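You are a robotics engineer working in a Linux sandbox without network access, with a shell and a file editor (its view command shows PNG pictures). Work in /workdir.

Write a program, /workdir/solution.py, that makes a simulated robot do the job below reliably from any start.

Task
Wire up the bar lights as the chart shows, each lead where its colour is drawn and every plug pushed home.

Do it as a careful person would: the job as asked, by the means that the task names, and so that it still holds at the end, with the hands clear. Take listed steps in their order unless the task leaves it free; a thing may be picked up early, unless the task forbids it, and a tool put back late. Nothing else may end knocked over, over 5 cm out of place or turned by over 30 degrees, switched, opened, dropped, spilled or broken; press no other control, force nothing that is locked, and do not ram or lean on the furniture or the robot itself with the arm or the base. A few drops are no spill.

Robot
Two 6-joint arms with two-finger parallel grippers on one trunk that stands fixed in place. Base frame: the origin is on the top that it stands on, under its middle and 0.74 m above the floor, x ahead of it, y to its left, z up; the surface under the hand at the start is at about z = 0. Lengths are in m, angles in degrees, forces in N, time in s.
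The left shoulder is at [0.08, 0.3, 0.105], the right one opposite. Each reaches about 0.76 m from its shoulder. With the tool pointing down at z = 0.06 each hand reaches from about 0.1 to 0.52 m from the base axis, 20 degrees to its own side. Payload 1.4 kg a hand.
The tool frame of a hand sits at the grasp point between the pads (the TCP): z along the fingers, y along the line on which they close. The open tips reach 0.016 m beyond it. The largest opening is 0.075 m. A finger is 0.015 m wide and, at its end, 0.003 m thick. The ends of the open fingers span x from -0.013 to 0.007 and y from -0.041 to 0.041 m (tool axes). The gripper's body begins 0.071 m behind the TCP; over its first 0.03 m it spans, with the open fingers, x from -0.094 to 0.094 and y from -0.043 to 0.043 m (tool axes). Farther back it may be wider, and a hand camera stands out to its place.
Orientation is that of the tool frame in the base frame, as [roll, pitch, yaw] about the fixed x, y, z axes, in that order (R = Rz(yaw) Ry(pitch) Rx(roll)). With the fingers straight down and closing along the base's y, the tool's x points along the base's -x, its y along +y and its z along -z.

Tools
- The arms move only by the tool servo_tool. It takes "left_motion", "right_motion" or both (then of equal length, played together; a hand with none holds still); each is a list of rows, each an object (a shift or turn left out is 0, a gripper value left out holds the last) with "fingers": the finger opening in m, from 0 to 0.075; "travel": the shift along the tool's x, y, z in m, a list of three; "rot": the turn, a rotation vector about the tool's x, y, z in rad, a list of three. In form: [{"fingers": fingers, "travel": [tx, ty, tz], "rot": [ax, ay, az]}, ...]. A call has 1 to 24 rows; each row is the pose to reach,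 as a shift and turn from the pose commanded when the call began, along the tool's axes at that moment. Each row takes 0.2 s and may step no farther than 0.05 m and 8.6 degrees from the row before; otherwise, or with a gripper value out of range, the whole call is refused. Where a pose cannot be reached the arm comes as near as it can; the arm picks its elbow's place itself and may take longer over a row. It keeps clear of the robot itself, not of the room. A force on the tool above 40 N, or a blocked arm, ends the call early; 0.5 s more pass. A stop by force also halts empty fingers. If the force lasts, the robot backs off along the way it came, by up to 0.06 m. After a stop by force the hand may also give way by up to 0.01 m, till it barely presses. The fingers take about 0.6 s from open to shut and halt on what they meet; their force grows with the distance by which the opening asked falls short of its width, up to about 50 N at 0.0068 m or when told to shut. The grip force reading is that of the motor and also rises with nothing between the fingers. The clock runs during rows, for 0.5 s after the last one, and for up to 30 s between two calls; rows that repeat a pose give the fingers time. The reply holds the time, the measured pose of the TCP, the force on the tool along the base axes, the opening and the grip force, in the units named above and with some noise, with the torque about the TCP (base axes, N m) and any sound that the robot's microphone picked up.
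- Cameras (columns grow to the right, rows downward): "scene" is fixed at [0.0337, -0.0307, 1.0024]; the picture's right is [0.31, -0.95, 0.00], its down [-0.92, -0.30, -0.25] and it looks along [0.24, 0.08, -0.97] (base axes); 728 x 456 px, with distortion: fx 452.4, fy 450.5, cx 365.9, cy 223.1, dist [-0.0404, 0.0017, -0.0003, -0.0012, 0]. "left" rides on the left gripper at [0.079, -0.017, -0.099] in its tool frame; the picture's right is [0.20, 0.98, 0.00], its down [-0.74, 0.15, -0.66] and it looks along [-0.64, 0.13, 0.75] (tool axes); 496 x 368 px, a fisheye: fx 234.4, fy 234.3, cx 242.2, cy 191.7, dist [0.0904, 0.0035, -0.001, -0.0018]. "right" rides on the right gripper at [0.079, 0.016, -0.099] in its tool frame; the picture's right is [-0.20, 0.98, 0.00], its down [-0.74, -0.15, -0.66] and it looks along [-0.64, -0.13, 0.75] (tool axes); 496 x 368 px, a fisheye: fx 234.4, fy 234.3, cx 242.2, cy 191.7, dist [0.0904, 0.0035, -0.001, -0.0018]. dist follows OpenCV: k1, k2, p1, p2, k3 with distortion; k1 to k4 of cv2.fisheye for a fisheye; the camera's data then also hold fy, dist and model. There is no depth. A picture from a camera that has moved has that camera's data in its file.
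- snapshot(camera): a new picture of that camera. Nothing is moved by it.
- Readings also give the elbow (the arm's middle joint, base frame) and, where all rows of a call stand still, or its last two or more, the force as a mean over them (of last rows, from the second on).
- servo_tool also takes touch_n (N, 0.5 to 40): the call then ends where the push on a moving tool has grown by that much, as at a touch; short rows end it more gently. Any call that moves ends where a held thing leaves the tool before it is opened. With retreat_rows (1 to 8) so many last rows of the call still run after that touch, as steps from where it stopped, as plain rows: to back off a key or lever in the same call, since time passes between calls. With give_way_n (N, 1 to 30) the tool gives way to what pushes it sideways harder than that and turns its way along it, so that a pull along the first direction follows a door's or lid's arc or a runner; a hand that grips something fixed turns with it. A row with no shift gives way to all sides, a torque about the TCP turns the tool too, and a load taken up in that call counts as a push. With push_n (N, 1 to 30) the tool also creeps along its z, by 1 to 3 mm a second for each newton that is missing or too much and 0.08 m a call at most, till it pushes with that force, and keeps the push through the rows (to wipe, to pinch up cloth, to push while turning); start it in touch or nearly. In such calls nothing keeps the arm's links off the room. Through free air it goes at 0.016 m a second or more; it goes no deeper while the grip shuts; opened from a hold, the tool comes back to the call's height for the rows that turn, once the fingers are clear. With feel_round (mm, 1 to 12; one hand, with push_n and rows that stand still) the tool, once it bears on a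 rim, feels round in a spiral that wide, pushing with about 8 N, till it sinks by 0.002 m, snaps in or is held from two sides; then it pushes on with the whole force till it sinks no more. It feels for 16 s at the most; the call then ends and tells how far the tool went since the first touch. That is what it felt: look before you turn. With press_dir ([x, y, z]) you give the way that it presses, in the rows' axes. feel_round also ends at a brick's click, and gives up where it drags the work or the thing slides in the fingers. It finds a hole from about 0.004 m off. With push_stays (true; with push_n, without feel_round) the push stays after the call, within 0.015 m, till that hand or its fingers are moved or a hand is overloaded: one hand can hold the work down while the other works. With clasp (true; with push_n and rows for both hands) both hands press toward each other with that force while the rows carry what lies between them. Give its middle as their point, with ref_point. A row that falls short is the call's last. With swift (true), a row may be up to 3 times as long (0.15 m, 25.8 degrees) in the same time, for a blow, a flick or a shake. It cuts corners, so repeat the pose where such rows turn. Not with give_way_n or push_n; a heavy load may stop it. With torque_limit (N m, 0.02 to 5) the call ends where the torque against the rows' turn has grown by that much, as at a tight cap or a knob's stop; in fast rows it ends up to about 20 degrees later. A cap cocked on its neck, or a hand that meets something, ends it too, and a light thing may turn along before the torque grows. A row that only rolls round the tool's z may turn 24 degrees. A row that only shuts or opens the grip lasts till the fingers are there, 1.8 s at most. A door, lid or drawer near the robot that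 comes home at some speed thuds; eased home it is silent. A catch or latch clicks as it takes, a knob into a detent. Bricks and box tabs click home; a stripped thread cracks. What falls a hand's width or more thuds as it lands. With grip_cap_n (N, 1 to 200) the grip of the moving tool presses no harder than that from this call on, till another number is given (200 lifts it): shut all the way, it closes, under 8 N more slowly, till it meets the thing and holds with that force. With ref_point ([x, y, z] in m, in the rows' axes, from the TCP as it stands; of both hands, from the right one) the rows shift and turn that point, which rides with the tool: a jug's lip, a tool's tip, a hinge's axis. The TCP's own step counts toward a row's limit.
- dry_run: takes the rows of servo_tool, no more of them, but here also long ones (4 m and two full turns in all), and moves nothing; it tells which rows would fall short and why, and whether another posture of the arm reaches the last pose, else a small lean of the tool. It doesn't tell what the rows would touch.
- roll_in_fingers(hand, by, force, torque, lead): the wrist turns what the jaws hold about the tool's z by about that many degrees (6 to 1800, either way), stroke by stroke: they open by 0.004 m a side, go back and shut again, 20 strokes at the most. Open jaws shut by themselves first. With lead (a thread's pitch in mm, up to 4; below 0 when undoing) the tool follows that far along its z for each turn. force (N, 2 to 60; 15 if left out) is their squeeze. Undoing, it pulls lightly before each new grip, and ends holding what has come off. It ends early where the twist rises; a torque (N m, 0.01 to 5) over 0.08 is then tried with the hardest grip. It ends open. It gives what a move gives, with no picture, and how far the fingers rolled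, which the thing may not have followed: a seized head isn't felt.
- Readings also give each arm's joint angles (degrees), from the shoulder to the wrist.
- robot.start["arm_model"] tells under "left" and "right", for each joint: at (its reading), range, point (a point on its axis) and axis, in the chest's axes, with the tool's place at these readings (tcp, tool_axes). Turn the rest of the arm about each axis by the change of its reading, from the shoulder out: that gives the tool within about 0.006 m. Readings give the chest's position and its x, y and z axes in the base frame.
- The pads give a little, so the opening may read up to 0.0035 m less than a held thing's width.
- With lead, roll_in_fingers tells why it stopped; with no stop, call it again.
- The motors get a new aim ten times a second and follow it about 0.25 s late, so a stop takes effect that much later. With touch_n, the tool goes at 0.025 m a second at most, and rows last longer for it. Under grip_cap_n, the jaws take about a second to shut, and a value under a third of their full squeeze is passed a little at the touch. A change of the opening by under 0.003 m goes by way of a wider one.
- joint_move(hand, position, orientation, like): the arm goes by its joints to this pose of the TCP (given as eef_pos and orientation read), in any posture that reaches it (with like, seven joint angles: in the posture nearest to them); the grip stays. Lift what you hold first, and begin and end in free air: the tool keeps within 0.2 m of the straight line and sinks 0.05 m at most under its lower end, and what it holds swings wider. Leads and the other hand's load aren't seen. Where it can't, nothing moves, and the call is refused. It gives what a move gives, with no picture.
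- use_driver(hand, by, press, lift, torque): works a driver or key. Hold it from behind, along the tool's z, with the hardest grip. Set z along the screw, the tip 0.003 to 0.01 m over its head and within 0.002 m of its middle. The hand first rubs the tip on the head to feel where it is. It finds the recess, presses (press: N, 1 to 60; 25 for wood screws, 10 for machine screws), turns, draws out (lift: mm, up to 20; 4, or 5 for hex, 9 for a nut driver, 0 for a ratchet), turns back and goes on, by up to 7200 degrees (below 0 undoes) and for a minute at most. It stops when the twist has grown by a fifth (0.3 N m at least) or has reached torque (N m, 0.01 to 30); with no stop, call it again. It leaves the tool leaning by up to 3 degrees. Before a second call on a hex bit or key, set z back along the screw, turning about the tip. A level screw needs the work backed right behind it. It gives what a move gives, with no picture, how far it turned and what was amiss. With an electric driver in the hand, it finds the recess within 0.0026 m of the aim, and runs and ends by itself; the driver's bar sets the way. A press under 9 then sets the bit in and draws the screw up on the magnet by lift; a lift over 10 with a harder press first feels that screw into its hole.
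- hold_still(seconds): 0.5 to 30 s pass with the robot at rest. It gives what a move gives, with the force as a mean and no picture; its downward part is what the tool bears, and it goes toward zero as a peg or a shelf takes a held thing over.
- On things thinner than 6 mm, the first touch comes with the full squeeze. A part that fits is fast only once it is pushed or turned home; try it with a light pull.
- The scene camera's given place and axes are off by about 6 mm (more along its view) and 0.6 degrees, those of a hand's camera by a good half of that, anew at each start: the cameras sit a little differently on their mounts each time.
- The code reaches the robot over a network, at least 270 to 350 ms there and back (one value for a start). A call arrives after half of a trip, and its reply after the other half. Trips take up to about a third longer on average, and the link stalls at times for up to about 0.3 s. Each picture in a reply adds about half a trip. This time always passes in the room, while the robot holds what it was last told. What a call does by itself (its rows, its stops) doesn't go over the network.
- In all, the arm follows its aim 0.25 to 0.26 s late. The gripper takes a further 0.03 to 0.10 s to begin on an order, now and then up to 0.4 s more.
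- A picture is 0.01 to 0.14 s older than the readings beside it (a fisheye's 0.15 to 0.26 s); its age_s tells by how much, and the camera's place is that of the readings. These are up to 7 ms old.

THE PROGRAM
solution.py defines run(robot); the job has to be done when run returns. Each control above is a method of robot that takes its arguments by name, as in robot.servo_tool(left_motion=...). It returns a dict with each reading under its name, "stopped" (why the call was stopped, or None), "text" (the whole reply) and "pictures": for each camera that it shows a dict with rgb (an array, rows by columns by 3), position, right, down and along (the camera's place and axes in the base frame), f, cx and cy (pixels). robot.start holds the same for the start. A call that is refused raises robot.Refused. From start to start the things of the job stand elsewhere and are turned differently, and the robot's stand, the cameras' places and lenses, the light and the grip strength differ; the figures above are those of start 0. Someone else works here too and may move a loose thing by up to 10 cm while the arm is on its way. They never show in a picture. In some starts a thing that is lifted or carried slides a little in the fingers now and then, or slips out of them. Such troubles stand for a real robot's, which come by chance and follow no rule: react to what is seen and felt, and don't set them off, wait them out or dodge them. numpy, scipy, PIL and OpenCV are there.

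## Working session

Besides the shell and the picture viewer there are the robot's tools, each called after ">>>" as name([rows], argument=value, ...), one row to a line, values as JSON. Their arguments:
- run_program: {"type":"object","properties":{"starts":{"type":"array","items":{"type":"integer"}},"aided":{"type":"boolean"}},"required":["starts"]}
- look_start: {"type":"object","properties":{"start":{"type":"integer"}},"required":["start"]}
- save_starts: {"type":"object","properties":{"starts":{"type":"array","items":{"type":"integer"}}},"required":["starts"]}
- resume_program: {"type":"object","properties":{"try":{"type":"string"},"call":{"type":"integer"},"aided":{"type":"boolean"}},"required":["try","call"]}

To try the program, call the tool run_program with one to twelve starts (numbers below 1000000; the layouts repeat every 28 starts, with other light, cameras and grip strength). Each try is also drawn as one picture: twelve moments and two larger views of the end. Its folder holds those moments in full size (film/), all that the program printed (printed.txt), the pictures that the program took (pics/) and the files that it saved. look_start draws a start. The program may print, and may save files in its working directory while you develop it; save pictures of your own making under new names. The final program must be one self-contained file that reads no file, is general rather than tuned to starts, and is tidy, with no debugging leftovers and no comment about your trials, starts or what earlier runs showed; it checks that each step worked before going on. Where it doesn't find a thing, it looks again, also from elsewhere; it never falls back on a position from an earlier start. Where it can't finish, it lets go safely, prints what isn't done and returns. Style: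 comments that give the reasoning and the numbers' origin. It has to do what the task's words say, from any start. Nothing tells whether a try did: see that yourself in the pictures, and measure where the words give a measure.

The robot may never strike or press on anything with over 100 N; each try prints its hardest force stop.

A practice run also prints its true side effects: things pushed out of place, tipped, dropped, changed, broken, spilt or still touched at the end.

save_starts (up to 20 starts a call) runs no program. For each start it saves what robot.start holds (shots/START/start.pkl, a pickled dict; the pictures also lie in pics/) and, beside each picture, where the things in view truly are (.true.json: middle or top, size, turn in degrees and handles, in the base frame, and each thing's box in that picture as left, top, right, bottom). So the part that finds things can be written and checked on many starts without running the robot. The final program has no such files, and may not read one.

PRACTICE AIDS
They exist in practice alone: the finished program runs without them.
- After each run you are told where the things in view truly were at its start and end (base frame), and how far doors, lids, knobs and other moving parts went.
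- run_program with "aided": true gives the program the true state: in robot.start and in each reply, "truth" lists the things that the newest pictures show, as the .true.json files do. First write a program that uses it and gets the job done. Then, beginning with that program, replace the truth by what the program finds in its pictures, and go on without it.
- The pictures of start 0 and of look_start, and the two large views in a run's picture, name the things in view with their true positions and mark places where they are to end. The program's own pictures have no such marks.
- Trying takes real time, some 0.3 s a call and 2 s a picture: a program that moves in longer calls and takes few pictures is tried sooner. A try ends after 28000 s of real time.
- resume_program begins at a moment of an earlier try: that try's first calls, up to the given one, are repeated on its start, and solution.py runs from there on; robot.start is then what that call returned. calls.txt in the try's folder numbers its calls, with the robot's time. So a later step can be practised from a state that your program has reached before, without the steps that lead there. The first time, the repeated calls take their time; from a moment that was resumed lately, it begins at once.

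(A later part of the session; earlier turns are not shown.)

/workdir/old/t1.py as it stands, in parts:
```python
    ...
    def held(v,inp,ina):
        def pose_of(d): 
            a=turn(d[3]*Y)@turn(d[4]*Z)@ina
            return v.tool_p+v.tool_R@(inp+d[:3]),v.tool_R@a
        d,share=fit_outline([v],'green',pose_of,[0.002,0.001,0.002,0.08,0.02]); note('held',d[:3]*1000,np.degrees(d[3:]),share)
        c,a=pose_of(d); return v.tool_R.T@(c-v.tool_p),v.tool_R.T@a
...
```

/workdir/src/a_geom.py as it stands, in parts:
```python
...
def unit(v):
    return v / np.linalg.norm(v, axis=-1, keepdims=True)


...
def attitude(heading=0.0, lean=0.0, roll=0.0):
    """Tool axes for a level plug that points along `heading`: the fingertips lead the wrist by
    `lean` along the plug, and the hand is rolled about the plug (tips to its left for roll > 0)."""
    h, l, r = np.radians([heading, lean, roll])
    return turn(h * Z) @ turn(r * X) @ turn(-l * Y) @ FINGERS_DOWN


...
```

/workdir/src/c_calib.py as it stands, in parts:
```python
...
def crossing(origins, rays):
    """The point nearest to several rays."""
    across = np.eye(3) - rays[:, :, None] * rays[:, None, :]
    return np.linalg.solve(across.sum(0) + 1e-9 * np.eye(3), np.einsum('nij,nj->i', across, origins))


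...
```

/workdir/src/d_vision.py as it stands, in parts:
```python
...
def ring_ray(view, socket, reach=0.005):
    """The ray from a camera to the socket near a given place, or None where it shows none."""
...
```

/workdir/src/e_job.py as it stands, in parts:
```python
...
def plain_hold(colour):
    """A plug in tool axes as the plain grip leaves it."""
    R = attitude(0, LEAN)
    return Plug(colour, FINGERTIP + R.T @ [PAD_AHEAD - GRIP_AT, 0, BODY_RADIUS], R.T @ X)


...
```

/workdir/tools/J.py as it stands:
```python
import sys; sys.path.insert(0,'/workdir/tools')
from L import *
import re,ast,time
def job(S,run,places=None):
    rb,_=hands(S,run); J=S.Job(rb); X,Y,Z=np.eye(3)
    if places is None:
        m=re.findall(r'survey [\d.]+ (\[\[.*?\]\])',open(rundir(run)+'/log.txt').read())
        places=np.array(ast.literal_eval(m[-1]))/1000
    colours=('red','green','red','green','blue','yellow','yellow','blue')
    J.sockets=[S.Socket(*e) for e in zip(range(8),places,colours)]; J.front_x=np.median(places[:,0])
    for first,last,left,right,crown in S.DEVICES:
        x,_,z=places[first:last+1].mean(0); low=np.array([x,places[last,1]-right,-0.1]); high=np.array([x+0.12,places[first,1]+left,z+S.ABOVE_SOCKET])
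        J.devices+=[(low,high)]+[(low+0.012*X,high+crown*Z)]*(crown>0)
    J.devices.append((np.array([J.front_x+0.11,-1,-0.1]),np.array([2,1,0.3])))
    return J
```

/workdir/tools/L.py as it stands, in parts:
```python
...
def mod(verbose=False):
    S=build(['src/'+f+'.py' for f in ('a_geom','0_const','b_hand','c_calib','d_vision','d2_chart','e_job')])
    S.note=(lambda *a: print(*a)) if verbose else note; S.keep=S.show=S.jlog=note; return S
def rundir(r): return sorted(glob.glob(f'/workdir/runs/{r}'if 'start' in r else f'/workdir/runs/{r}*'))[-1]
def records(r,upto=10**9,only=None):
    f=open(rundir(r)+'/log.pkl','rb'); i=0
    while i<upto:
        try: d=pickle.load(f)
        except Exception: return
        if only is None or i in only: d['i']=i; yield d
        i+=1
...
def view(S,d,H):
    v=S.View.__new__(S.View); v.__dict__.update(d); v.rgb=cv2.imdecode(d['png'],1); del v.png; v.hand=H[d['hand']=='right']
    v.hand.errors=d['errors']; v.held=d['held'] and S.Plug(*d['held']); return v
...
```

```bash
cd /workdir; cat > tools/hs2.py <<'E'
import sys,re; sys.path.insert(0,'/workdir/tools')
from J import *
def nums(s): return [float(x) for x in re.findall(r'-?\d+\.?\d*(?:e-?\d+)?',s)]
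np.set_printoptions(precision=1,suppress=True,linewidth=200)
S=mod(); A=[]
for run in sys.argv[1:]:
    L=open(rundir(run)+'/log.txt').read().split('\n'); want={}; last=None
    for i,l in enumerate(L):
        if '[view' in l: last=int(l.split()[1])
        if l.startswith('   hold'): hold=nums(l)
        if l.startswith('   held'): want[last]=(hold,nums(l))
    J=job(S,run); P=np.array([s.place for s in J.sockets]); rel=np.array([.3115,.196,.0785,.026,-.026,-.0785,-.2055,-.331])
    y0=np.round(np.mean(P[:,1]-rel)+.0012,2)-.0012 if 0 else np.mean(P[:,1]-rel)
    T=np.c_[np.full(8,.4495),y0+rel,np.full(8,.0395)]
    for d in records(run,only=set(want)):
        v=view(S,d,J.hands); col,c,a=d['held']; hold,held=want[d['i']]
        rs=[(t,S.ring_ray(v,t,0.007)) for t in T if np.linalg.norm(t-v.p)<0.3 and S.unit(t-v.p)[0]>0.5]; rs=[r for r in rs if r[1] is not None]
        if len(rs)<2: continue
        cam=S.crossing(np.array([r[0] for r in rs]),np.array([r[1] for r in rs]))
        est=d['tool_p']+d['tool_R']@(S.plain_hold('red').centre+np.array(held[:3])/1000@S.attitude(0,35))
        t=min([np.array(t[1]) for t in d['truth'] if t[0]==col+' plug'],key=lambda t:np.linalg.norm(t-est))
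        e=(v.p-cam)*1000; tot=(est-t)*1000
        print(run[4:],d['i'],d['hand'][0],col[0],'y%4.0f'%(est[1]*1000),len(rs),'cam err',e,'hold err',tot-e,'hold x',hold[0],held[0],'true',round(held[0]-(tot-e)[0],1),'ang',round(held[3]),'table',hold[4])
        A.append(np.r_[e,tot-e])
A=np.array(A); print(A.mean(0),A.std(0))
E
python3 tools/hs2.py 015_start14 015_start9 015_start11 015_start1 015_start4 015_start0 | cut -c1-170
```

```text
start14 26 r r y -33 4 cam err [ 1.4 -0.  -0.6] hold err [-2.6  1.5  1.1] hold x 1.6 0.288 true 2.9 ang 37 table -0.826
start14 31 r r y 197 2 cam err [ 1.  -0.1 -0.3] hold err [1.3 2.4 0.2] hold x 2.1 0.106 true -1.2 ang 39 table -0.837
start14 36 l y y-106 3 cam err [ 1.6 -0.2 -1. ] hold err [ 0.9 -0.3 -0.3] hold x 1.252 1.416 true 0.5 ang 36 table -0.557
start14 48 l y y-201 4 cam err [ 3.5  1.6 -1.3] hold err [ 2.2 -0.3 -0.7] hold x -0.447 -0.393 true -2.6 ang 38 table 0.342
start14 64 r b y-136 2 cam err [ 1.  -0.7 -0.2] hold err [ 3.   0.9 -0.4] hold x 1.269 1.068 true -1.9 ang 38 table -0.365
start14 69 l g y 166 2 cam err [ 3.6 -0.4 -1.5] hold err [-3.1  1.   1. ] hold x 1.323 2.8 true 5.9 ang 38 table -0.093
start9 27 r r y  68 4 cam err [ 0.   0.6 -0.3] hold err [ 2.2  0.6 -0.1] hold x -1.8 -3.1 true -5.3 ang 40 table 1.336
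start9 37 l r y 378 2 cam err [-0.8 -1.7  0.7] hold err [1.6 1.1 1. ] hold x -4.4 -5.0 true -6.6 ang 39 table 2.936
start9 43 l r y 379 2 cam err [-1.  -1.6  0.4] hold err [ 2.3  0.4 -0.4] hold x -3.6 -3.5 true -5.8 ang 38 table 3.0
start9 48 l y y  -6 3 cam err [-0.   0.3 -0.1] hold err [ 2.9 -1.2  0.9] hold x -1.13 -0.96 true -3.9 ang 34 table 1.063
start9 54 l y y-138 4 cam err [1.5 2.7 0.4] hold err [-0.5 -2.2 -1.6] hold x -3.2 -3.1 true -2.6 ang 49 table 1.807
start9 60 l y y-133 4 cam err [-0.3  0.4 -0.2] hold err [ 1.1 -1.8 -0.9] hold x -1.395 -3.4 true -4.5 ang 32 table 1.108
start9 80 l g y 263 4 cam err [ 0.4 -0.  -0.1] hold err [ 1.8  0.1 -0.9] hold x -2.3 -1.6 true -3.4 ang 34 table 3.0
start9 90 l g y 101 2 cam err [-1.1 -0.6 -0.2] hold err [ 2.1 -0.8  0.4] hold x -2.6 -0.888 true -3.0 ang 36 table 1.62
start9 91 l g y  95 3 cam err [ 1.7  0.7 -1.3] hold err [-0.2  0.   1.7] hold x -2.6 -1.9 true -1.7 ang 35 table 1.62
start11 50 l y y -83 5 cam err [-0.  -0.6  1.2] hold err [ 3.2 -0.4 -1.9] hold x -2.8 -4.8 true -8.0 ang 29 table 1.964
start11 56 l y y -81 5 cam err [-0.   0.4  0.9] hold err [ 4.2 -1.9 -1.5] hold x -1.5 -2.1 true -6.3 ang 35 table 1.31
start11 61 l y y  41 3 cam err [0.9 0.2 0.2] hold err [ 5.2 -1.3 -0.3] hold x 2.9 0.85 true -4.4 ang 41 table -0.286
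start11 67 r r y  83 2 cam err [ 3.  -1.   1.4] hold err [ 3.1 -0.5  0.5] hold x -1.428 -1.428 true -4.6 ang 35 table 1.36
start11 69 r r y  83 2 cam err [ 2.9 -1.1  1.2] hold err [ 3.7 -0.5 -0.4] hold x -1.428 -1.428 true -5.2 ang 35 table 1.36
start11 74 l r y 424 2 cam err [-0.4 -0.9  0.8] hold err [-2.2 -0.3 -1.1] hold x 0.899 -1.1 true 1.1 ang 48 table 1.985
start11 86 l r y 427 2 cam err [-0.5 -1.   1. ] hold err [ 0.5  0.3 -0.5] hold x -3.5 -2.9 true -3.4 ang 39 table 2.023
start11 112 r g y  65 4 cam err [ 2.5 -1.5  1.2] hold err [ 2.5 -0.  -1.1] hold x -5.6 -7.6 true -10.1 ang 33 table 3.0
start11 119 l g y 146 4 cam err [1.5 1.7 0.7] hold err [ 1.5 -1.6  0.5] hold x -3.3 -3.4 true -4.9 ang 34 table 2.509
start11 130 l b y-206 3 cam err [0.2 0.2 0.2] hold err [ 3.5 -1.9 -0.4] hold x -2.8 -2.3 true -5.8 ang 35 table 2.019
start11 137 r b y  13 2 cam err [ 1.2 -1.2  1.2] hold err [ 9.3 -0.4 -2.3] hold x -3.5 -4.8 true -14.1 ang 31 table 3.0
start11 138 r b y  14 2 cam err [ 1.1 -1.1  1.1] hold err [ 8.5 -0.2 -2.5] hold x -3.5 -5.3 true -13.8 ang 30 table 3.0
start11 144 r b y  11 2 cam err [0.2 0.7 1. ] hold err [ 5.9 -0.8 -0.9] hold x -4.4 -4.5 true -10.4 ang 35 table 3.0
start11 145 r b y  14 2 cam err [ 1.  -1.2  1.2] hold err [ 5.1  0.  -1. ] hold x -4.4 -5.6 true -10.7 ang 31 table 3.0
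start11 151 r b y  12 2 cam err [ 1.4 -1.1  1.3] hold err [ 5.4 -0.5 -0.6] hold x -4.0 -6.0 true -11.4 ang 32 table 3.0
start11 157 r b y  11 2 cam err [0.1 0.6 1.1] hold err [ 4.9 -0.6 -1.1] hold x -3.2 -4.7 true -9.6 ang 34 table 3.0
start1 26 r r y -32 4 cam err [-0.9  1.5 -0.6] hold err [1.4 1.9 0.4] hold x -0.966 1.0 true -0.4 ang 35 table 1.431
start1 31 r r y 197 2 cam err [-2.5  1.1 -0.1] hold err [1.6 2.8 1.3] hold x 2.1 0.739 true -0.8 ang 39 table -0.819
start1 37 l y y -74 3 cam err [0.8 2.8 0.5] hold err [ 6.8 -0.  -0.8] hold x -3.0 -3.0 true -9.8 ang 35 table 2.374
start4 21 l y y  -7 4 cam err [ 0.6 -0.2 -0.1] hold err [ 0.1 -0.7  1. ] hold x -0.2 -1.17 true -1.3 ang 36 table -0.246
start4 31 l y y-131 4 cam err [ 0.5 -0.  -0.3] hold err [ 2.8 -1.4 -0.5] hold x -0.23 -1.8 true -4.6 ang 38 table 0.844
start0 21 l y y  -7 4 cam err [ 0.4 -0.3  0.3] hold err [-0.3 -1.3  1.3] hold x 0.5 2.4 true 2.7 ang 34 table -0.415
start0 27 l y y-101 4 cam err [1.8 1.7 0.2] hold err [ 3.1 -1.7 -0.3] hold x 4.1 2.1 true -1.0 ang 37 table -0.775
start0 37 r r y  67 3 cam err [0.9 0.7 0.6] hold err [-0.4 -0.1  1. ] hold x -1.253 -2.1 true -1.7 ang 40 table 0.847
start0 49 l r y 379 2 cam err [ 1.  -1.3  0.1] hold err [2.7 0.6 0.6] hold x -2.0 -4.0 true -6.7 ang 42 table 1.52
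start0 56 l r y 380 2 cam err [ 0.9 -1.4  0.3] hold err [1.  0.1 0.3] hold x 0.14 -1.9 true -2.9 ang 44 table 0.413
start0 62 l r y 380 2 cam err [ 0.7 -1.   0.1] hold err [0.8 0.5 0.7] hold x -1.411 -2.9 true -3.7 ang 45 table 0.815
start0 68 l r y 378 2 cam err [ 0.6 -0.9  0.4] hold err [0.9 0.6 0.7] hold x -1.8 -3.1 true -4.0 ang 44 table 1.026
start0 74 l r y 380 2 cam err [ 0.5 -1.1  0.4] hold err [1.3 0.6 0.8] hold x -1.148 -2.6 true -3.9 ang 44 table 0.836
start0 80 l g y 263 3 cam err [ 1.4 -0.1  0.1] hold err [ 1.7 -0.2 -0.3] hold x 0.053 2.1 true 0.4 ang 37 table 1.652
start0 86 l g y 264 3 cam err [ 1.5 -0.   0.1] hold err [-0.3 -0.2  0.7] hold x -1.8 -1.033 true -0.8 ang 37 table 0.897
start0 92 l g y 263 3 cam err [1.6 0.2 0.1] hold err [ 0.8 -0.2  0.3] hold x -0.616 -0.166 true -1.0 ang 37 table 0.915
start0 98 l g y 264 3 cam err [1.4 0.1 0.2] hold err [-1.8 -0.1  0.5] hold x -1.5 -0.272 true 1.5 ang 38 table 1.044
start0 104 l g y 264 3 cam err [2.  0.2 0.8] hold err [-0.7 -0.4  0.4] hold x -2.1 -1.6 true -0.9 ang 38 table 0.93
start0 110 l g y 264 3 cam err [ 1.5  0.  -0.3] hold err [0.6 0.  0.1] hold x -1.321 -0.799 true -1.4 ang 37 table 1.026
start0 116 l r y 379 2 cam err [ 0.5 -1.3 -0.1] hold err [0.4 0.8 1.1] hold x -0.405 -1.4 true -1.8 ang 43 table 1.002
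start0 122 l r y 379 2 cam err [ 1.1 -1.3  0. ] hold err [0.1 0.2 1.2] hold x -1.8 -2.9 true -3.0 ang 44 table 1.03
start0 128 l r y 380 2 cam err [ 0.7 -1.2  0.4] hold err [0.2 0.4 1.2] hold x -1.331 -2.1 true -2.3 ang 44 table 0.84
start0 144 r b y -38 2 cam err [ 1.6 -1.3  0.6] hold err [ 5.2  0.3 -0.7] hold x -2.6 -2.3 true -7.5 ang 35 table 2.221
start0 145 r b y -37 2 cam err [ 0.8 -1.5  0.8] hold err [ 4.4 -0.5 -0.6] hold x -2.6 -2.4 true -6.8 ang 35 table 2.221
start0 150 l g y 262 3 cam err [1.8 0.2 0. ] hold err [ 0.3 -0.6  0.6] hold x -1.441 -0.961 true -1.2 ang 37 table 0.944
start0 156 l g y 262 3 cam err [ 1.6  0.1 -0. ] hold err [-0.7  0.1  0.6] hold x -1.494 -1.075 true -0.4 ang 38 table 1.005
start0 162 l g y 262 3 cam err [ 1.5 -0.1  0.1] hold err [ 0.2 -0.5  0.7] hold x -2.4 -1.172 true -1.4 ang 37 table 0.946
start0 168 l r y 379 2 cam err [ 0.7 -1.3  0.1] hold err [1.6 0.9 0.9] hold x 1.8 -0.1 true -1.7 ang 44 table 0.719
[ 0.9 -0.2  0.3  1.9 -0.1 -0. ] [1.1 1.  0.7 2.5 1.  0.9]
```

```bash
cd /workdir; ls; wc -l src/*; cat tools/mk.sh; ls runs; df -h . | tail -1
```

```text
__pycache__
old
pics
runs
shots
solution.py
src
start0
tools
v
   27 src/0_const.py
  155 src/a_geom.py
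  242 src/b_hand.py
  132 src/c_calib.py
   28 src/d2_chart.py
  325 src/d_vision.py
  713 src/e_job.py
   15 src/t_res.py
   36 src/z_dev.py
 1673 total
#!/bin/bash
cd /workdir; F="src/a_geom.py src/0_const.py src/b_hand.py src/c_calib.py src/d_vision.py src/d2_chart.py src/e_job.py"
if [ "$1" = final ]; then cat $F | grep -v '#DEV$' > solution.py; else cat $F src/z_dev.py $1 > solution.py; fi
python3 -m py_compile solution.py && (python3 -m pyflakes solution.py 2>/dev/null | grep -v "redefinition" | head)
002_start1
004_start0
005_start0
005_start1
006_start0
007_start0
008_start0
009_start0
010_start0
011_start0
012_start0
012_start14
013_start0
013_start14
014_start0
015_start0
015_start1
015_start11
015_start14
015_start4
015_start9
/dev/vda        252G  2.5G   79G   3% /
```

```bash
cd /workdir; cat src/0_const.py src/a_geom.py src/b_hand.py
```

```text
# ------------------------------------------------------------------ sizes

# The gripper in tool axes: the robot's data sheet, filled in from its own cameras' pictures.
# FINGER is the finger on the +y side, shut; FINGERTIP is the tips' corner on the camera's side.
FINGER = np.array([[0.007, 0, 0.016], [-0.008, 0, 0.016], [0.007, 0.003, 0.016], [-0.008, 0.003, 0.016],
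                   [0.003, 0, -0.069], [0.003, 0.026, -0.052], [0.003, 0.02, -0.069],
                   [-0.063, 0, -0.042], [-0.063, 0, -0.069]])
FINGERTIP = np.array([0.0062, 0.0, 0.016])
PALM = np.array([[x, y, z] for x in (0.002, -0.09) for y in (-0.048, 0.048) for z in (-0.069, -0.25)])
CAMERA_SIZE = 0.04

# The leads and devices, as measured in the hand cameras' pictures.
COLOURS = ('red', 'green', 'blue', 'yellow')
BODY_LENGTH, BODY_RADIUS = 0.028, 0.0065
PIN_LENGTH = {'red': 0.010, 'green': 0.014, 'blue': 0.010, 'yellow': 0.010}    # green is a jack
ABOVE_SOCKET = 0.031                     # from the sockets up to the devices' tops
# For each device: its first and last socket, how far its box reaches to the left and right of
# them, and how far its dome or bulb stands above its top.
DEVICES = ((0, 0, 0.12, 0.042, 0.0), (1, 1, 0.03, 0.03, 0.02), (2, 5, 0.031, 0.031, 0.0),
           (6, 6, 0.042, 0.042, 0.02), (7, 7, 0.042, 0.12, 0.02))

# A finger's far edge slants by 43 degrees. It stays about 7 mm off the device when the hand leans
# by LEAN and the pads' middle is at GRIP_AT from the middle of the plug's body.
LEAN, GRIP_AT = 35.0, -0.005
CABLE_AT = -0.036                        # on the cable, behind the plug's boot
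PAD_AHEAD = 0.005                        # from the fingertips' corner to the pads' middle
import collections
import contextlib
import itertools
import re

import cv2
import numpy as np
from scipy import ndimage
from scipy.spatial.transform import Rotation

# ------------------------------------------------------------------ geometry

X, Y, Z = np.eye(3)
FINGERS_DOWN = np.diag([-1.0, 1.0, -1.0])


def unit(v):
    return v / np.linalg.norm(v, axis=-1, keepdims=True)


def distance(a, b):
    return np.linalg.norm(a - b, axis=-1)


def turn(vector):
    """Rotation matrix of a rotation vector."""
    return cv2.Rodrigues(np.asarray(vector, float))[0]


def turn_of(matrix):
    return Rotation.from_matrix(matrix).as_rotvec()


def angle_between(first, second):
    """Degrees between two rotation matrices."""
    return np.degrees(np.linalg.norm(turn_of(first.T @ second)))


def nearest_rotation(matrix):
    u, _, v = np.linalg.svd(matrix)
    return u @ v


def wrap(degrees):
    return (degrees + 180.0) % 360.0 - 180.0


def heading_of(v):
    return float(np.degrees(np.arctan2(v[1], v[0])))


def along_heading(degrees):
    return np.array([np.cos(np.radians(degrees)), np.sin(np.radians(degrees)), 0.0])


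def attitude(heading=0.0, lean=0.0, roll=0.0):
    """Tool axes for a level plug that points along `heading`: the fingertips lead the wrist by
    `lean` along the plug, and the hand is rolled about the plug (tips to its left for roll > 0)."""
    h, l, r = np.radians([heading, lean, roll])
    return turn(h * Z) @ turn(r * X) @ turn(-l * Y) @ FINGERS_DOWN


def skin(corners, spacing):
    """Points about `spacing` apart on the lines between a solid's corners."""
    points = np.concatenate([np.linspace(a, b, int(np.linalg.norm(a - b) / spacing) + 2)
                             for i, a in enumerate(corners) for b in corners[:i]])
    return points[np.unique(np.round(points / spacing), axis=0, return_index=True)[1]]


def clearance(points, boxes):
    """How near points come to upright boxes, each given as (low corner, high corner); below 0 inside."""
    return min(np.maximum(low - points, points - high).max(-1).min() for low, high in boxes)


class View:
    """One picture, with the camera's lens model and its best known pose."""

    def __init__(self, picture):
        self.rgb = picture['rgb']
        self.focal = np.array([picture['f'], picture.get('fy', picture['f'])])
        self.centre = np.array([picture['cx'], picture['cy']])
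        self.dist = np.asarray(picture['dist'], float)
        self.fisheye = picture['model'] == 'fisheye'
        self.p = np.asarray(picture['position'], float)
        self.R = nearest_rotation(np.array([picture[k] for k in ('right', 'down', 'along')]).T)

    def pixels(self, points):
        x, y, z = np.moveaxis((np.asarray(points) - self.p) @ self.R, -1, 0)
        k = self.dist
        if self.fisheye:
            r = np.hypot(x, y) + 1e-12
            t = np.minimum(np.arctan2(r, z), 1.5)
            gain = t * (1 + t**2 * (k[0] + t**2 * (k[1] + t**2 * (k[2] + t**2 * k[3])))) / r
            u, v = gain * x, gain * y
        else:
            a, b = x / np.maximum(z, 1e-3), y / np.maximum(z, 1e-3)
            r2 = np.minimum(a * a + b * b, 4.0)
            gain = 1 + r2 * (k[0] + r2 * (k[1] + r2 * k[4]))
            u = a * gain + 2 * k[2] * a * b + k[3] * (r2 + 2 * a * a)
            v = b * gain + 2 * k[3] * a * b + k[2] * (r2 + 2 * b * b)
        return np.stack([u, v], -1) * self.focal + self.centre

    def bearings(self, pixels):
        """Unit directions of pixels in the camera's own axes."""
        flat = ((np.asarray(pixels, float) - self.centre) / self.focal).reshape(-1, 1, 2)
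        undistort = cv2.fisheye.undistortPoints if self.fisheye else cv2.undistortPoints
        flat = undistort(flat, np.eye(3), self.dist).reshape(-1, 2)
        return unit(np.c_[flat, np.ones(len(flat))])

    def on_plane(self, pixels, axis, value):
        """Where the pixels' rays meet the plane on which coordinate `axis` equals `value`."""
        rays = self.bearings(pixels) @ self.R.T
        return self.p + rays * ((value - self.p[axis]) / rays[:, axis])[:, None]

    def sample(self, image, points):
        """The image's values at a 2-D array of points in space; 0 outside the picture."""
        at = self.pixels(points).astype(np.float32)
        return cv2.remap(image, at[..., 0], at[..., 1], cv2.INTER_LINEAR)


class Chain:
    """Forward and inverse kinematics of one arm, from robot.start['arm_model']."""

    JOINTS = [0, 1, 3, 4, 5, 6]          # the model's third entry is no joint on these arms

    def __init__(self, model, chest):
        self.rest = np.radians(model['at'])[self.JOINTS]
        self.low, self.high = np.radians(model['range'])[self.JOINTS].T
        self.points = np.array(model['point'])[self.JOINTS] + chest
        self.axes = unit(np.array(model['axis'])[self.JOINTS])
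        self.tcp = np.array(model['tcp']) + chest
        self.tool = nearest_rotation(np.array(model['tool_axes']).T)

    def forward(self, q):
        """TCP, tool axes, and every joint's axis and point."""
        R, t = np.eye(3), np.zeros(3)
        axes, points = np.empty((6, 3)), np.empty((6, 3))
        for i in range(6):
            axes[i], points[i] = R @ self.axes[i], R @ self.points[i] + t
            R = R @ turn(self.axes[i] * (q[i] - self.rest[i]))
            t = points[i] - R @ self.points[i]
        return R @ self.tcp + t, R @ self.tool, axes, points

    def inverse(self, p, R, q):
        """Joint angles near q for a pose, and what they miss it by (m, with 1 rad as 0.2 m)."""
        for _ in range(30):
            at, axes_at, axes, points = self.forward(q)
            miss = np.r_[p - at, 0.2 * cv2.Rodrigues(R @ axes_at.T)[0].ravel()]
            if np.linalg.norm(miss) < 5e-5:
                break
            J = np.vstack([np.cross(axes, at - points).T, 0.2 * axes.T])
            step = J.T @ np.linalg.solve(J @ J.T + 1e-4 * np.eye(6), miss)
            q = np.clip(q + step * min(1.0, 0.4 / np.abs(step).max()), self.low, self.high)
        return q, float(np.linalg.norm(miss))


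# ------------------------------------------------------------------ the hands

# What is calibrated for each arm, with the spread expected of it: six joint offsets (the readings
# are said to be 2 to 6 degrees off), the camera's shift and turn on its mount (about 3 mm, more
# along its view, and 0.3 degrees), how far three joints sag (rad for each m of lever), and the
# TCP's error in the start posture ("some millimetres").
ERROR_SPREAD = np.array([0.04] * 6 + [0.004] * 3 + [0.006] * 3 + [0.02] * 3 + [0.006] * 3)

# The joints' springs in N m a radian, from the torques that the readings give for a joint's lag.
STIFFNESS = np.array([80.0, 80.0, 80.0, 10.0, 10.0, 10.0])


class Hand:
    """One arm. Poses are true poses in the base frame unless they are named `read`."""

    def __init__(self, robot, name):
        self.robot, self.name = robot, name
        self.side = 1 if name == 'left' else -1
        self.chain = Chain(robot.start['arm_model'][name], np.array(robot.start['chest position']))
        self.errors = np.zeros(len(ERROR_SPREAD))
        self.snapped = False             # whether a snap was heard since this was last cleared
        self.take(robot.start)
        # How the errors would move the TCP in the start posture; that part is taken out again.
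        self.at_start = self.joint_effect(self.q, self.read_p)[:3]
        first = View(robot.start['pictures'][name])
        self.mount_p = self.read_R.T @ (first.p - self.read_p)
        self.mount_R = self.read_R.T @ first.R
        self.lens = first
        self.aim_p, self.aim_R, self.aim_gap = self.read_p, self.read_R, 0.075
        self.aim_known = False           # the soft arm rests a little off its commanded pose
        self.first_q = self.q
        self.finger_points = skin(FINGER, 0.005)
        camera = self.mount_p + CAMERA_SIZE * (np.indices((2, 2, 2)).reshape(3, -1).T - 0.5)
        self.body_points = np.vstack([skin(np.maximum(PALM, -0.13), 0.012), skin(camera, 0.012)])
        self.held = None                 # the plug in the fingers, in tool axes
        self.held_gap = 0.0              # the opening at which it was gripped

    def take(self, reply):
        """Keep this arm's readings from a reply."""
        def value(key):
            return reply[f'{self.name}_{key}']
        self.reply = reply
        self.snapped |= 'snap' in str(reply.get('heard'))
        self.read_p = np.array(value('eef_pos'))
        self.read_R = Rotation.from_euler('xyz', value('orientation'), degrees=True).as_matrix()
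        self.q = np.radians(value('joint angles'))[Chain.JOINTS]
        self.gap = value('finger_gap')
        self.force = np.array(value('force'))

    @property
    def holding(self):
        return self.held is not None and self.gap > 0.6 * self.held_gap

    def swing(self, places, heading):
        """How far a heading is turned from the arm's bearing to these places."""
        way = places - self.chain.points[0]
        return wrap(heading - np.degrees(np.arctan2(way[..., 1], way[..., 0])))

    def levers(self, q):
        """Levers of the hand's weight about shoulder, elbow and wrist."""
        _, _, axes, points = self.chain.forward(q)
        return np.cross(points[5] - points[1:4], -Z) @ axes[1]

    def offsets(self, q):
        return self.errors[:6] + np.r_[0, self.errors[12:15] * self.levers(q), 0, 0]

    def joint_effect(self, q, point):
        """How the joint offsets and sags shift and turn something that rides with the tool."""
        _, _, axes, points = self.chain.forward(q + self.offsets(q))
        joints = np.vstack([np.cross(axes, point - points).T, axes.T])
        return np.hstack([joints, np.zeros((6, 6)), joints[:, 1:4] * self.levers(q), np.zeros((6, 3))])

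    def correction(self, q):
        """The rigid motion (R, t) that takes a read pose at these joint angles to the true one."""
        read_p, read_R, _, _ = self.chain.forward(q)
        p, R, _, _ = self.chain.forward(q + self.offsets(q))
        R = R @ read_R.T
        return R, p - R @ read_p + self.errors[15:] - self.at_start @ self.errors

    @property
    def pose(self):
        R, t = self.correction(self.q)
        return R @ self.read_p + t, R @ self.read_R

    def place(self, view):
        """Give a view its calibrated pose. Returns how that pose (shift, turn) depends on the errors."""
        R, t = self.correction(view.q)
        view.tool_R = R @ view.read_R @ self.mount_R.T
        nominal = R @ view.read_p + t
        view.tool_p = nominal - view.tool_R @ self.mount_p
        view.p = nominal + view.tool_R @ self.errors[6:9]
        view.R = view.tool_R @ turn(self.errors[9:12]) @ self.mount_R
        effect = self.joint_effect(view.q, view.p)
        effect[:3] -= self.at_start
        effect[:, 6:12] = np.kron(np.eye(2), view.tool_R)
        effect[:3, 15:] = np.eye(3)
        return effect

    def look(self):
        view = View(self.robot.snapshot(camera=self.name)['pictures'][self.name])
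        return self.adopt(view)

    def adopt(self, view):
        view.hand, view.q, view.gap, view.held = self, self.q, self.gap, self.held
        view.read_p, view.read_R = view.p, view.R
        self.place(view)
        return view

    def mounted_lens(self):
        """This hand's camera with its calibrated pose in the tool's axes."""
        self.lens.p = self.mount_p + self.errors[6:9]
        self.lens.R = turn(self.errors[9:12]) @ self.mount_R
        return self.lens

    def open_view(self, gap, margin=10):
        """The part of this hand's pictures that its own gripper and the lens's rim leave free."""
        lens = self.mounted_lens()
        blocked = np.zeros(lens.rgb.shape[:2], np.uint8)
        solids = [FINGER * [1, s, 1] + [0, s * gap / 2, 0] for s in (1, -1)] + [PALM]
        for solid in solids:
            edges = (solid[:, None, None] + (solid[None, :, None] - solid[:, None, None])
                     * np.linspace(0, 1, 6)[:, None]).reshape(-1, 3)
            cv2.fillConvexPoly(blocked, cv2.convexHull(lens.pixels(edges).round().astype(np.int32)), 1)
        rows, columns = np.indices(blocked.shape)
        blocked[np.hypot(columns - lens.centre[0], rows - lens.centre[1]) > 270] = 1
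        return ndimage.distance_transform_edt(blocked == 0) > margin

    def points(self, gap, with_plug=True):
        """Points on the gripper, its camera and a plug that it holds, in tool axes."""
        parts = [(self.finger_points + gap / 2 * Y) * [1, side, 1] for side in (1, -1)]
        if self.held and with_plug:
            parts.append(self.held.centre + np.outer([0, 0.012, 0.024], self.held.axis))
        return np.vstack(parts + [self.body_points])

    def to_read(self, p, R, q):
        """The read pose at which the tool truly is at (p, R), its joint angles, and the miss."""
        for _ in range(2):
            turn_by, shift = self.correction(q)
            read_p, read_R = turn_by.T @ (p - shift), turn_by.T @ R
            q, miss = self.chain.inverse(read_p, read_R, q)
            if miss > 0.03:
                break
        return read_p, read_R, q, miss

    def reach(self, p, R, spare=3.0, bend=25.0):
        """Joint angles for a true pose, `spare` degrees inside their limits and with the elbow
        still bent by `bend` degrees; or None."""
        if np.linalg.norm(p - self.chain.points[1]) > 0.76:
            return None
        guess, upright = self.first_q.copy(), [0, 5]
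        turns = heading_of(p - self.chain.points[0]), self.swing(p, heading_of(np.cross(R[:, 1], Z)))
        guess[upright] = np.radians(turns) * self.chain.axes[upright, 2]
        _, _, q, miss = self.to_read(p, R, np.clip(guess, self.chain.low, self.chain.high))
        room = np.degrees(np.minimum(q - self.chain.low, self.chain.high - q))
        return q if miss < 0.001 and room.min() > spare and np.degrees(q[2]) > bend else None

    def send(self, rows, **options):
        """Play rows of (read position, read axes, opening) and keep track of the commanded pose.
        Returns whether they ran to their end."""
        for first in range(0, len(rows), 24):
            part = rows[first:first + 24]
            motion = [{'travel': (self.aim_R.T @ (p - self.aim_p)).tolist(),
                       'rot': turn_of(self.aim_R.T @ R).tolist(), 'fingers': float(gap)} for p, R, gap in part]
            reply = self.robot.servo_tool(**{f'{self.name}_motion': motion}, **options)
            self.take(reply)
            jlog(self, part, reply) #DEV
            self.aim_p, self.aim_R, self.aim_gap = part[-1]
            if reply['stopped'] or any('out of reach' in key for key in reply):
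                self.aim_p, self.aim_R, self.aim_known = self.read_p, self.read_R, False
                return False
        return True

    def reset_aim(self):
        """Rows count from the commanded pose, which no reading gives. So at the start and after a
        stop, the arm is commanded outright to where it stands."""
        pose = self.read_p, self.read_R
        with contextlib.suppress(self.robot.Refused):
            self.take(self.robot.joint_move(
                hand=self.name, position=self.reply[f'{self.name}_eef_pos'],
                orientation=self.reply[f'{self.name}_orientation'], like=self.reply[f'{self.name}_joint angles']))
            self.aim_p, self.aim_R, self.aim_known = *pose, True

    def glide(self, aims, step, gap=None, **options):
        """Go through read poses in straight lines, `step` metres and at most 8 degrees a row."""
        gap = self.aim_gap if gap is None else gap
        rows, last_p, last_R = [], self.aim_p, self.aim_R
        for p, R in aims:
            swing = turn_of(last_R.T @ R)
            count = int(max(np.linalg.norm(p - last_p) / step, np.degrees(np.linalg.norm(swing)) / 8)) + 1
            rows += [(last_p + (p - last_p) * k / count, last_R @ turn(swing * k / count), gap)
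                     for k in range(1, count + 1)]
            last_p, last_R = p, R
        return self.send(rows, **options)

    def move(self, *poses, step=0.02, gap=None, **options):
        """Go through true poses in straight lines."""
        return self.glide([self.to_read(p, R, self.q)[:2] for p, R in poses], step, gap, **options)

    def press(self, stages, point, step=0.02, gap=None):
        """Go through stages of (true position, axes, force), pressing with that force at `point`.
        Led there by position alone, the soft wrist would tip by about a degree for each newton and
        cock a plug in its socket; so each joint is aimed as far beyond its place as its spring needs."""
        aims = []
        for p, R, force in stages:
            q = self.to_read(p, R, self.q)[2]
            _, _, axes, pivots = self.chain.forward(q)
            q = q + np.cross(axes, point - pivots) @ force / STIFFNESS
            aims.append(self.chain.forward(np.clip(q, self.chain.low, self.chain.high))[:2])
        return self.glide(aims, step, gap)

    def travel(self, p, R, boxes, gap=None):
        """Go to a true pose in free air by the joints, arching over `boxes` where needed."""
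        if not self.aim_known:
            self.reset_aim()
        gap = self.aim_gap if gap is None else gap
        goal = self.reach(p, R, 0.0, 0.0)
        if goal is None:
            goal = self.to_read(p, R, self.q)[2]
        points, share = self.points(max(gap, self.gap)), np.linspace(0, 1, 25)[:, None]
        options = []
        for arch in np.radians([0, 4, 8, 13, 20]):               # made by raising the shoulder
            path = self.q + (goal - self.q) * share - arch * np.sin(np.pi * share) ** 0.7 * np.eye(6)[1]
            room = []
            for q in path:
                (at, axes), (turn_by, shift) = self.chain.forward(q)[:2], self.correction(q)
                room.append(clearance((at + points @ axes.T) @ turn_by.T + shift, boxes))
            options.append((min(room), path))
            if min(room) >= min(0.015, room[0] - 0.002, room[-1] - 0.002):
                break
        # Rows as long as allowed; a little over half of that with a lead trailing behind.
        step, aims = 0.028 if self.held else 0.045, [(self.aim_p, self.aim_R)]
        path = max(options, key=lambda option: option[0])[1]
        fine = [self.chain.forward(a + (b - a) * k)[:2] for a, b in zip(path, path[1:])
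                for k in np.arange(1, 6) / 5]
        for pose, ahead in zip(fine, fine[1:]):
            if distance(ahead[0], aims[-1][0]) > step or angle_between(aims[-1][1], ahead[1]) > 8:
                aims.append(pose)
        return self.glide(aims[1:] + fine[-1:], step, gap)

    def fingers(self, gap, **options):
        return self.send([(self.aim_p, self.aim_R, gap)], **options)
```

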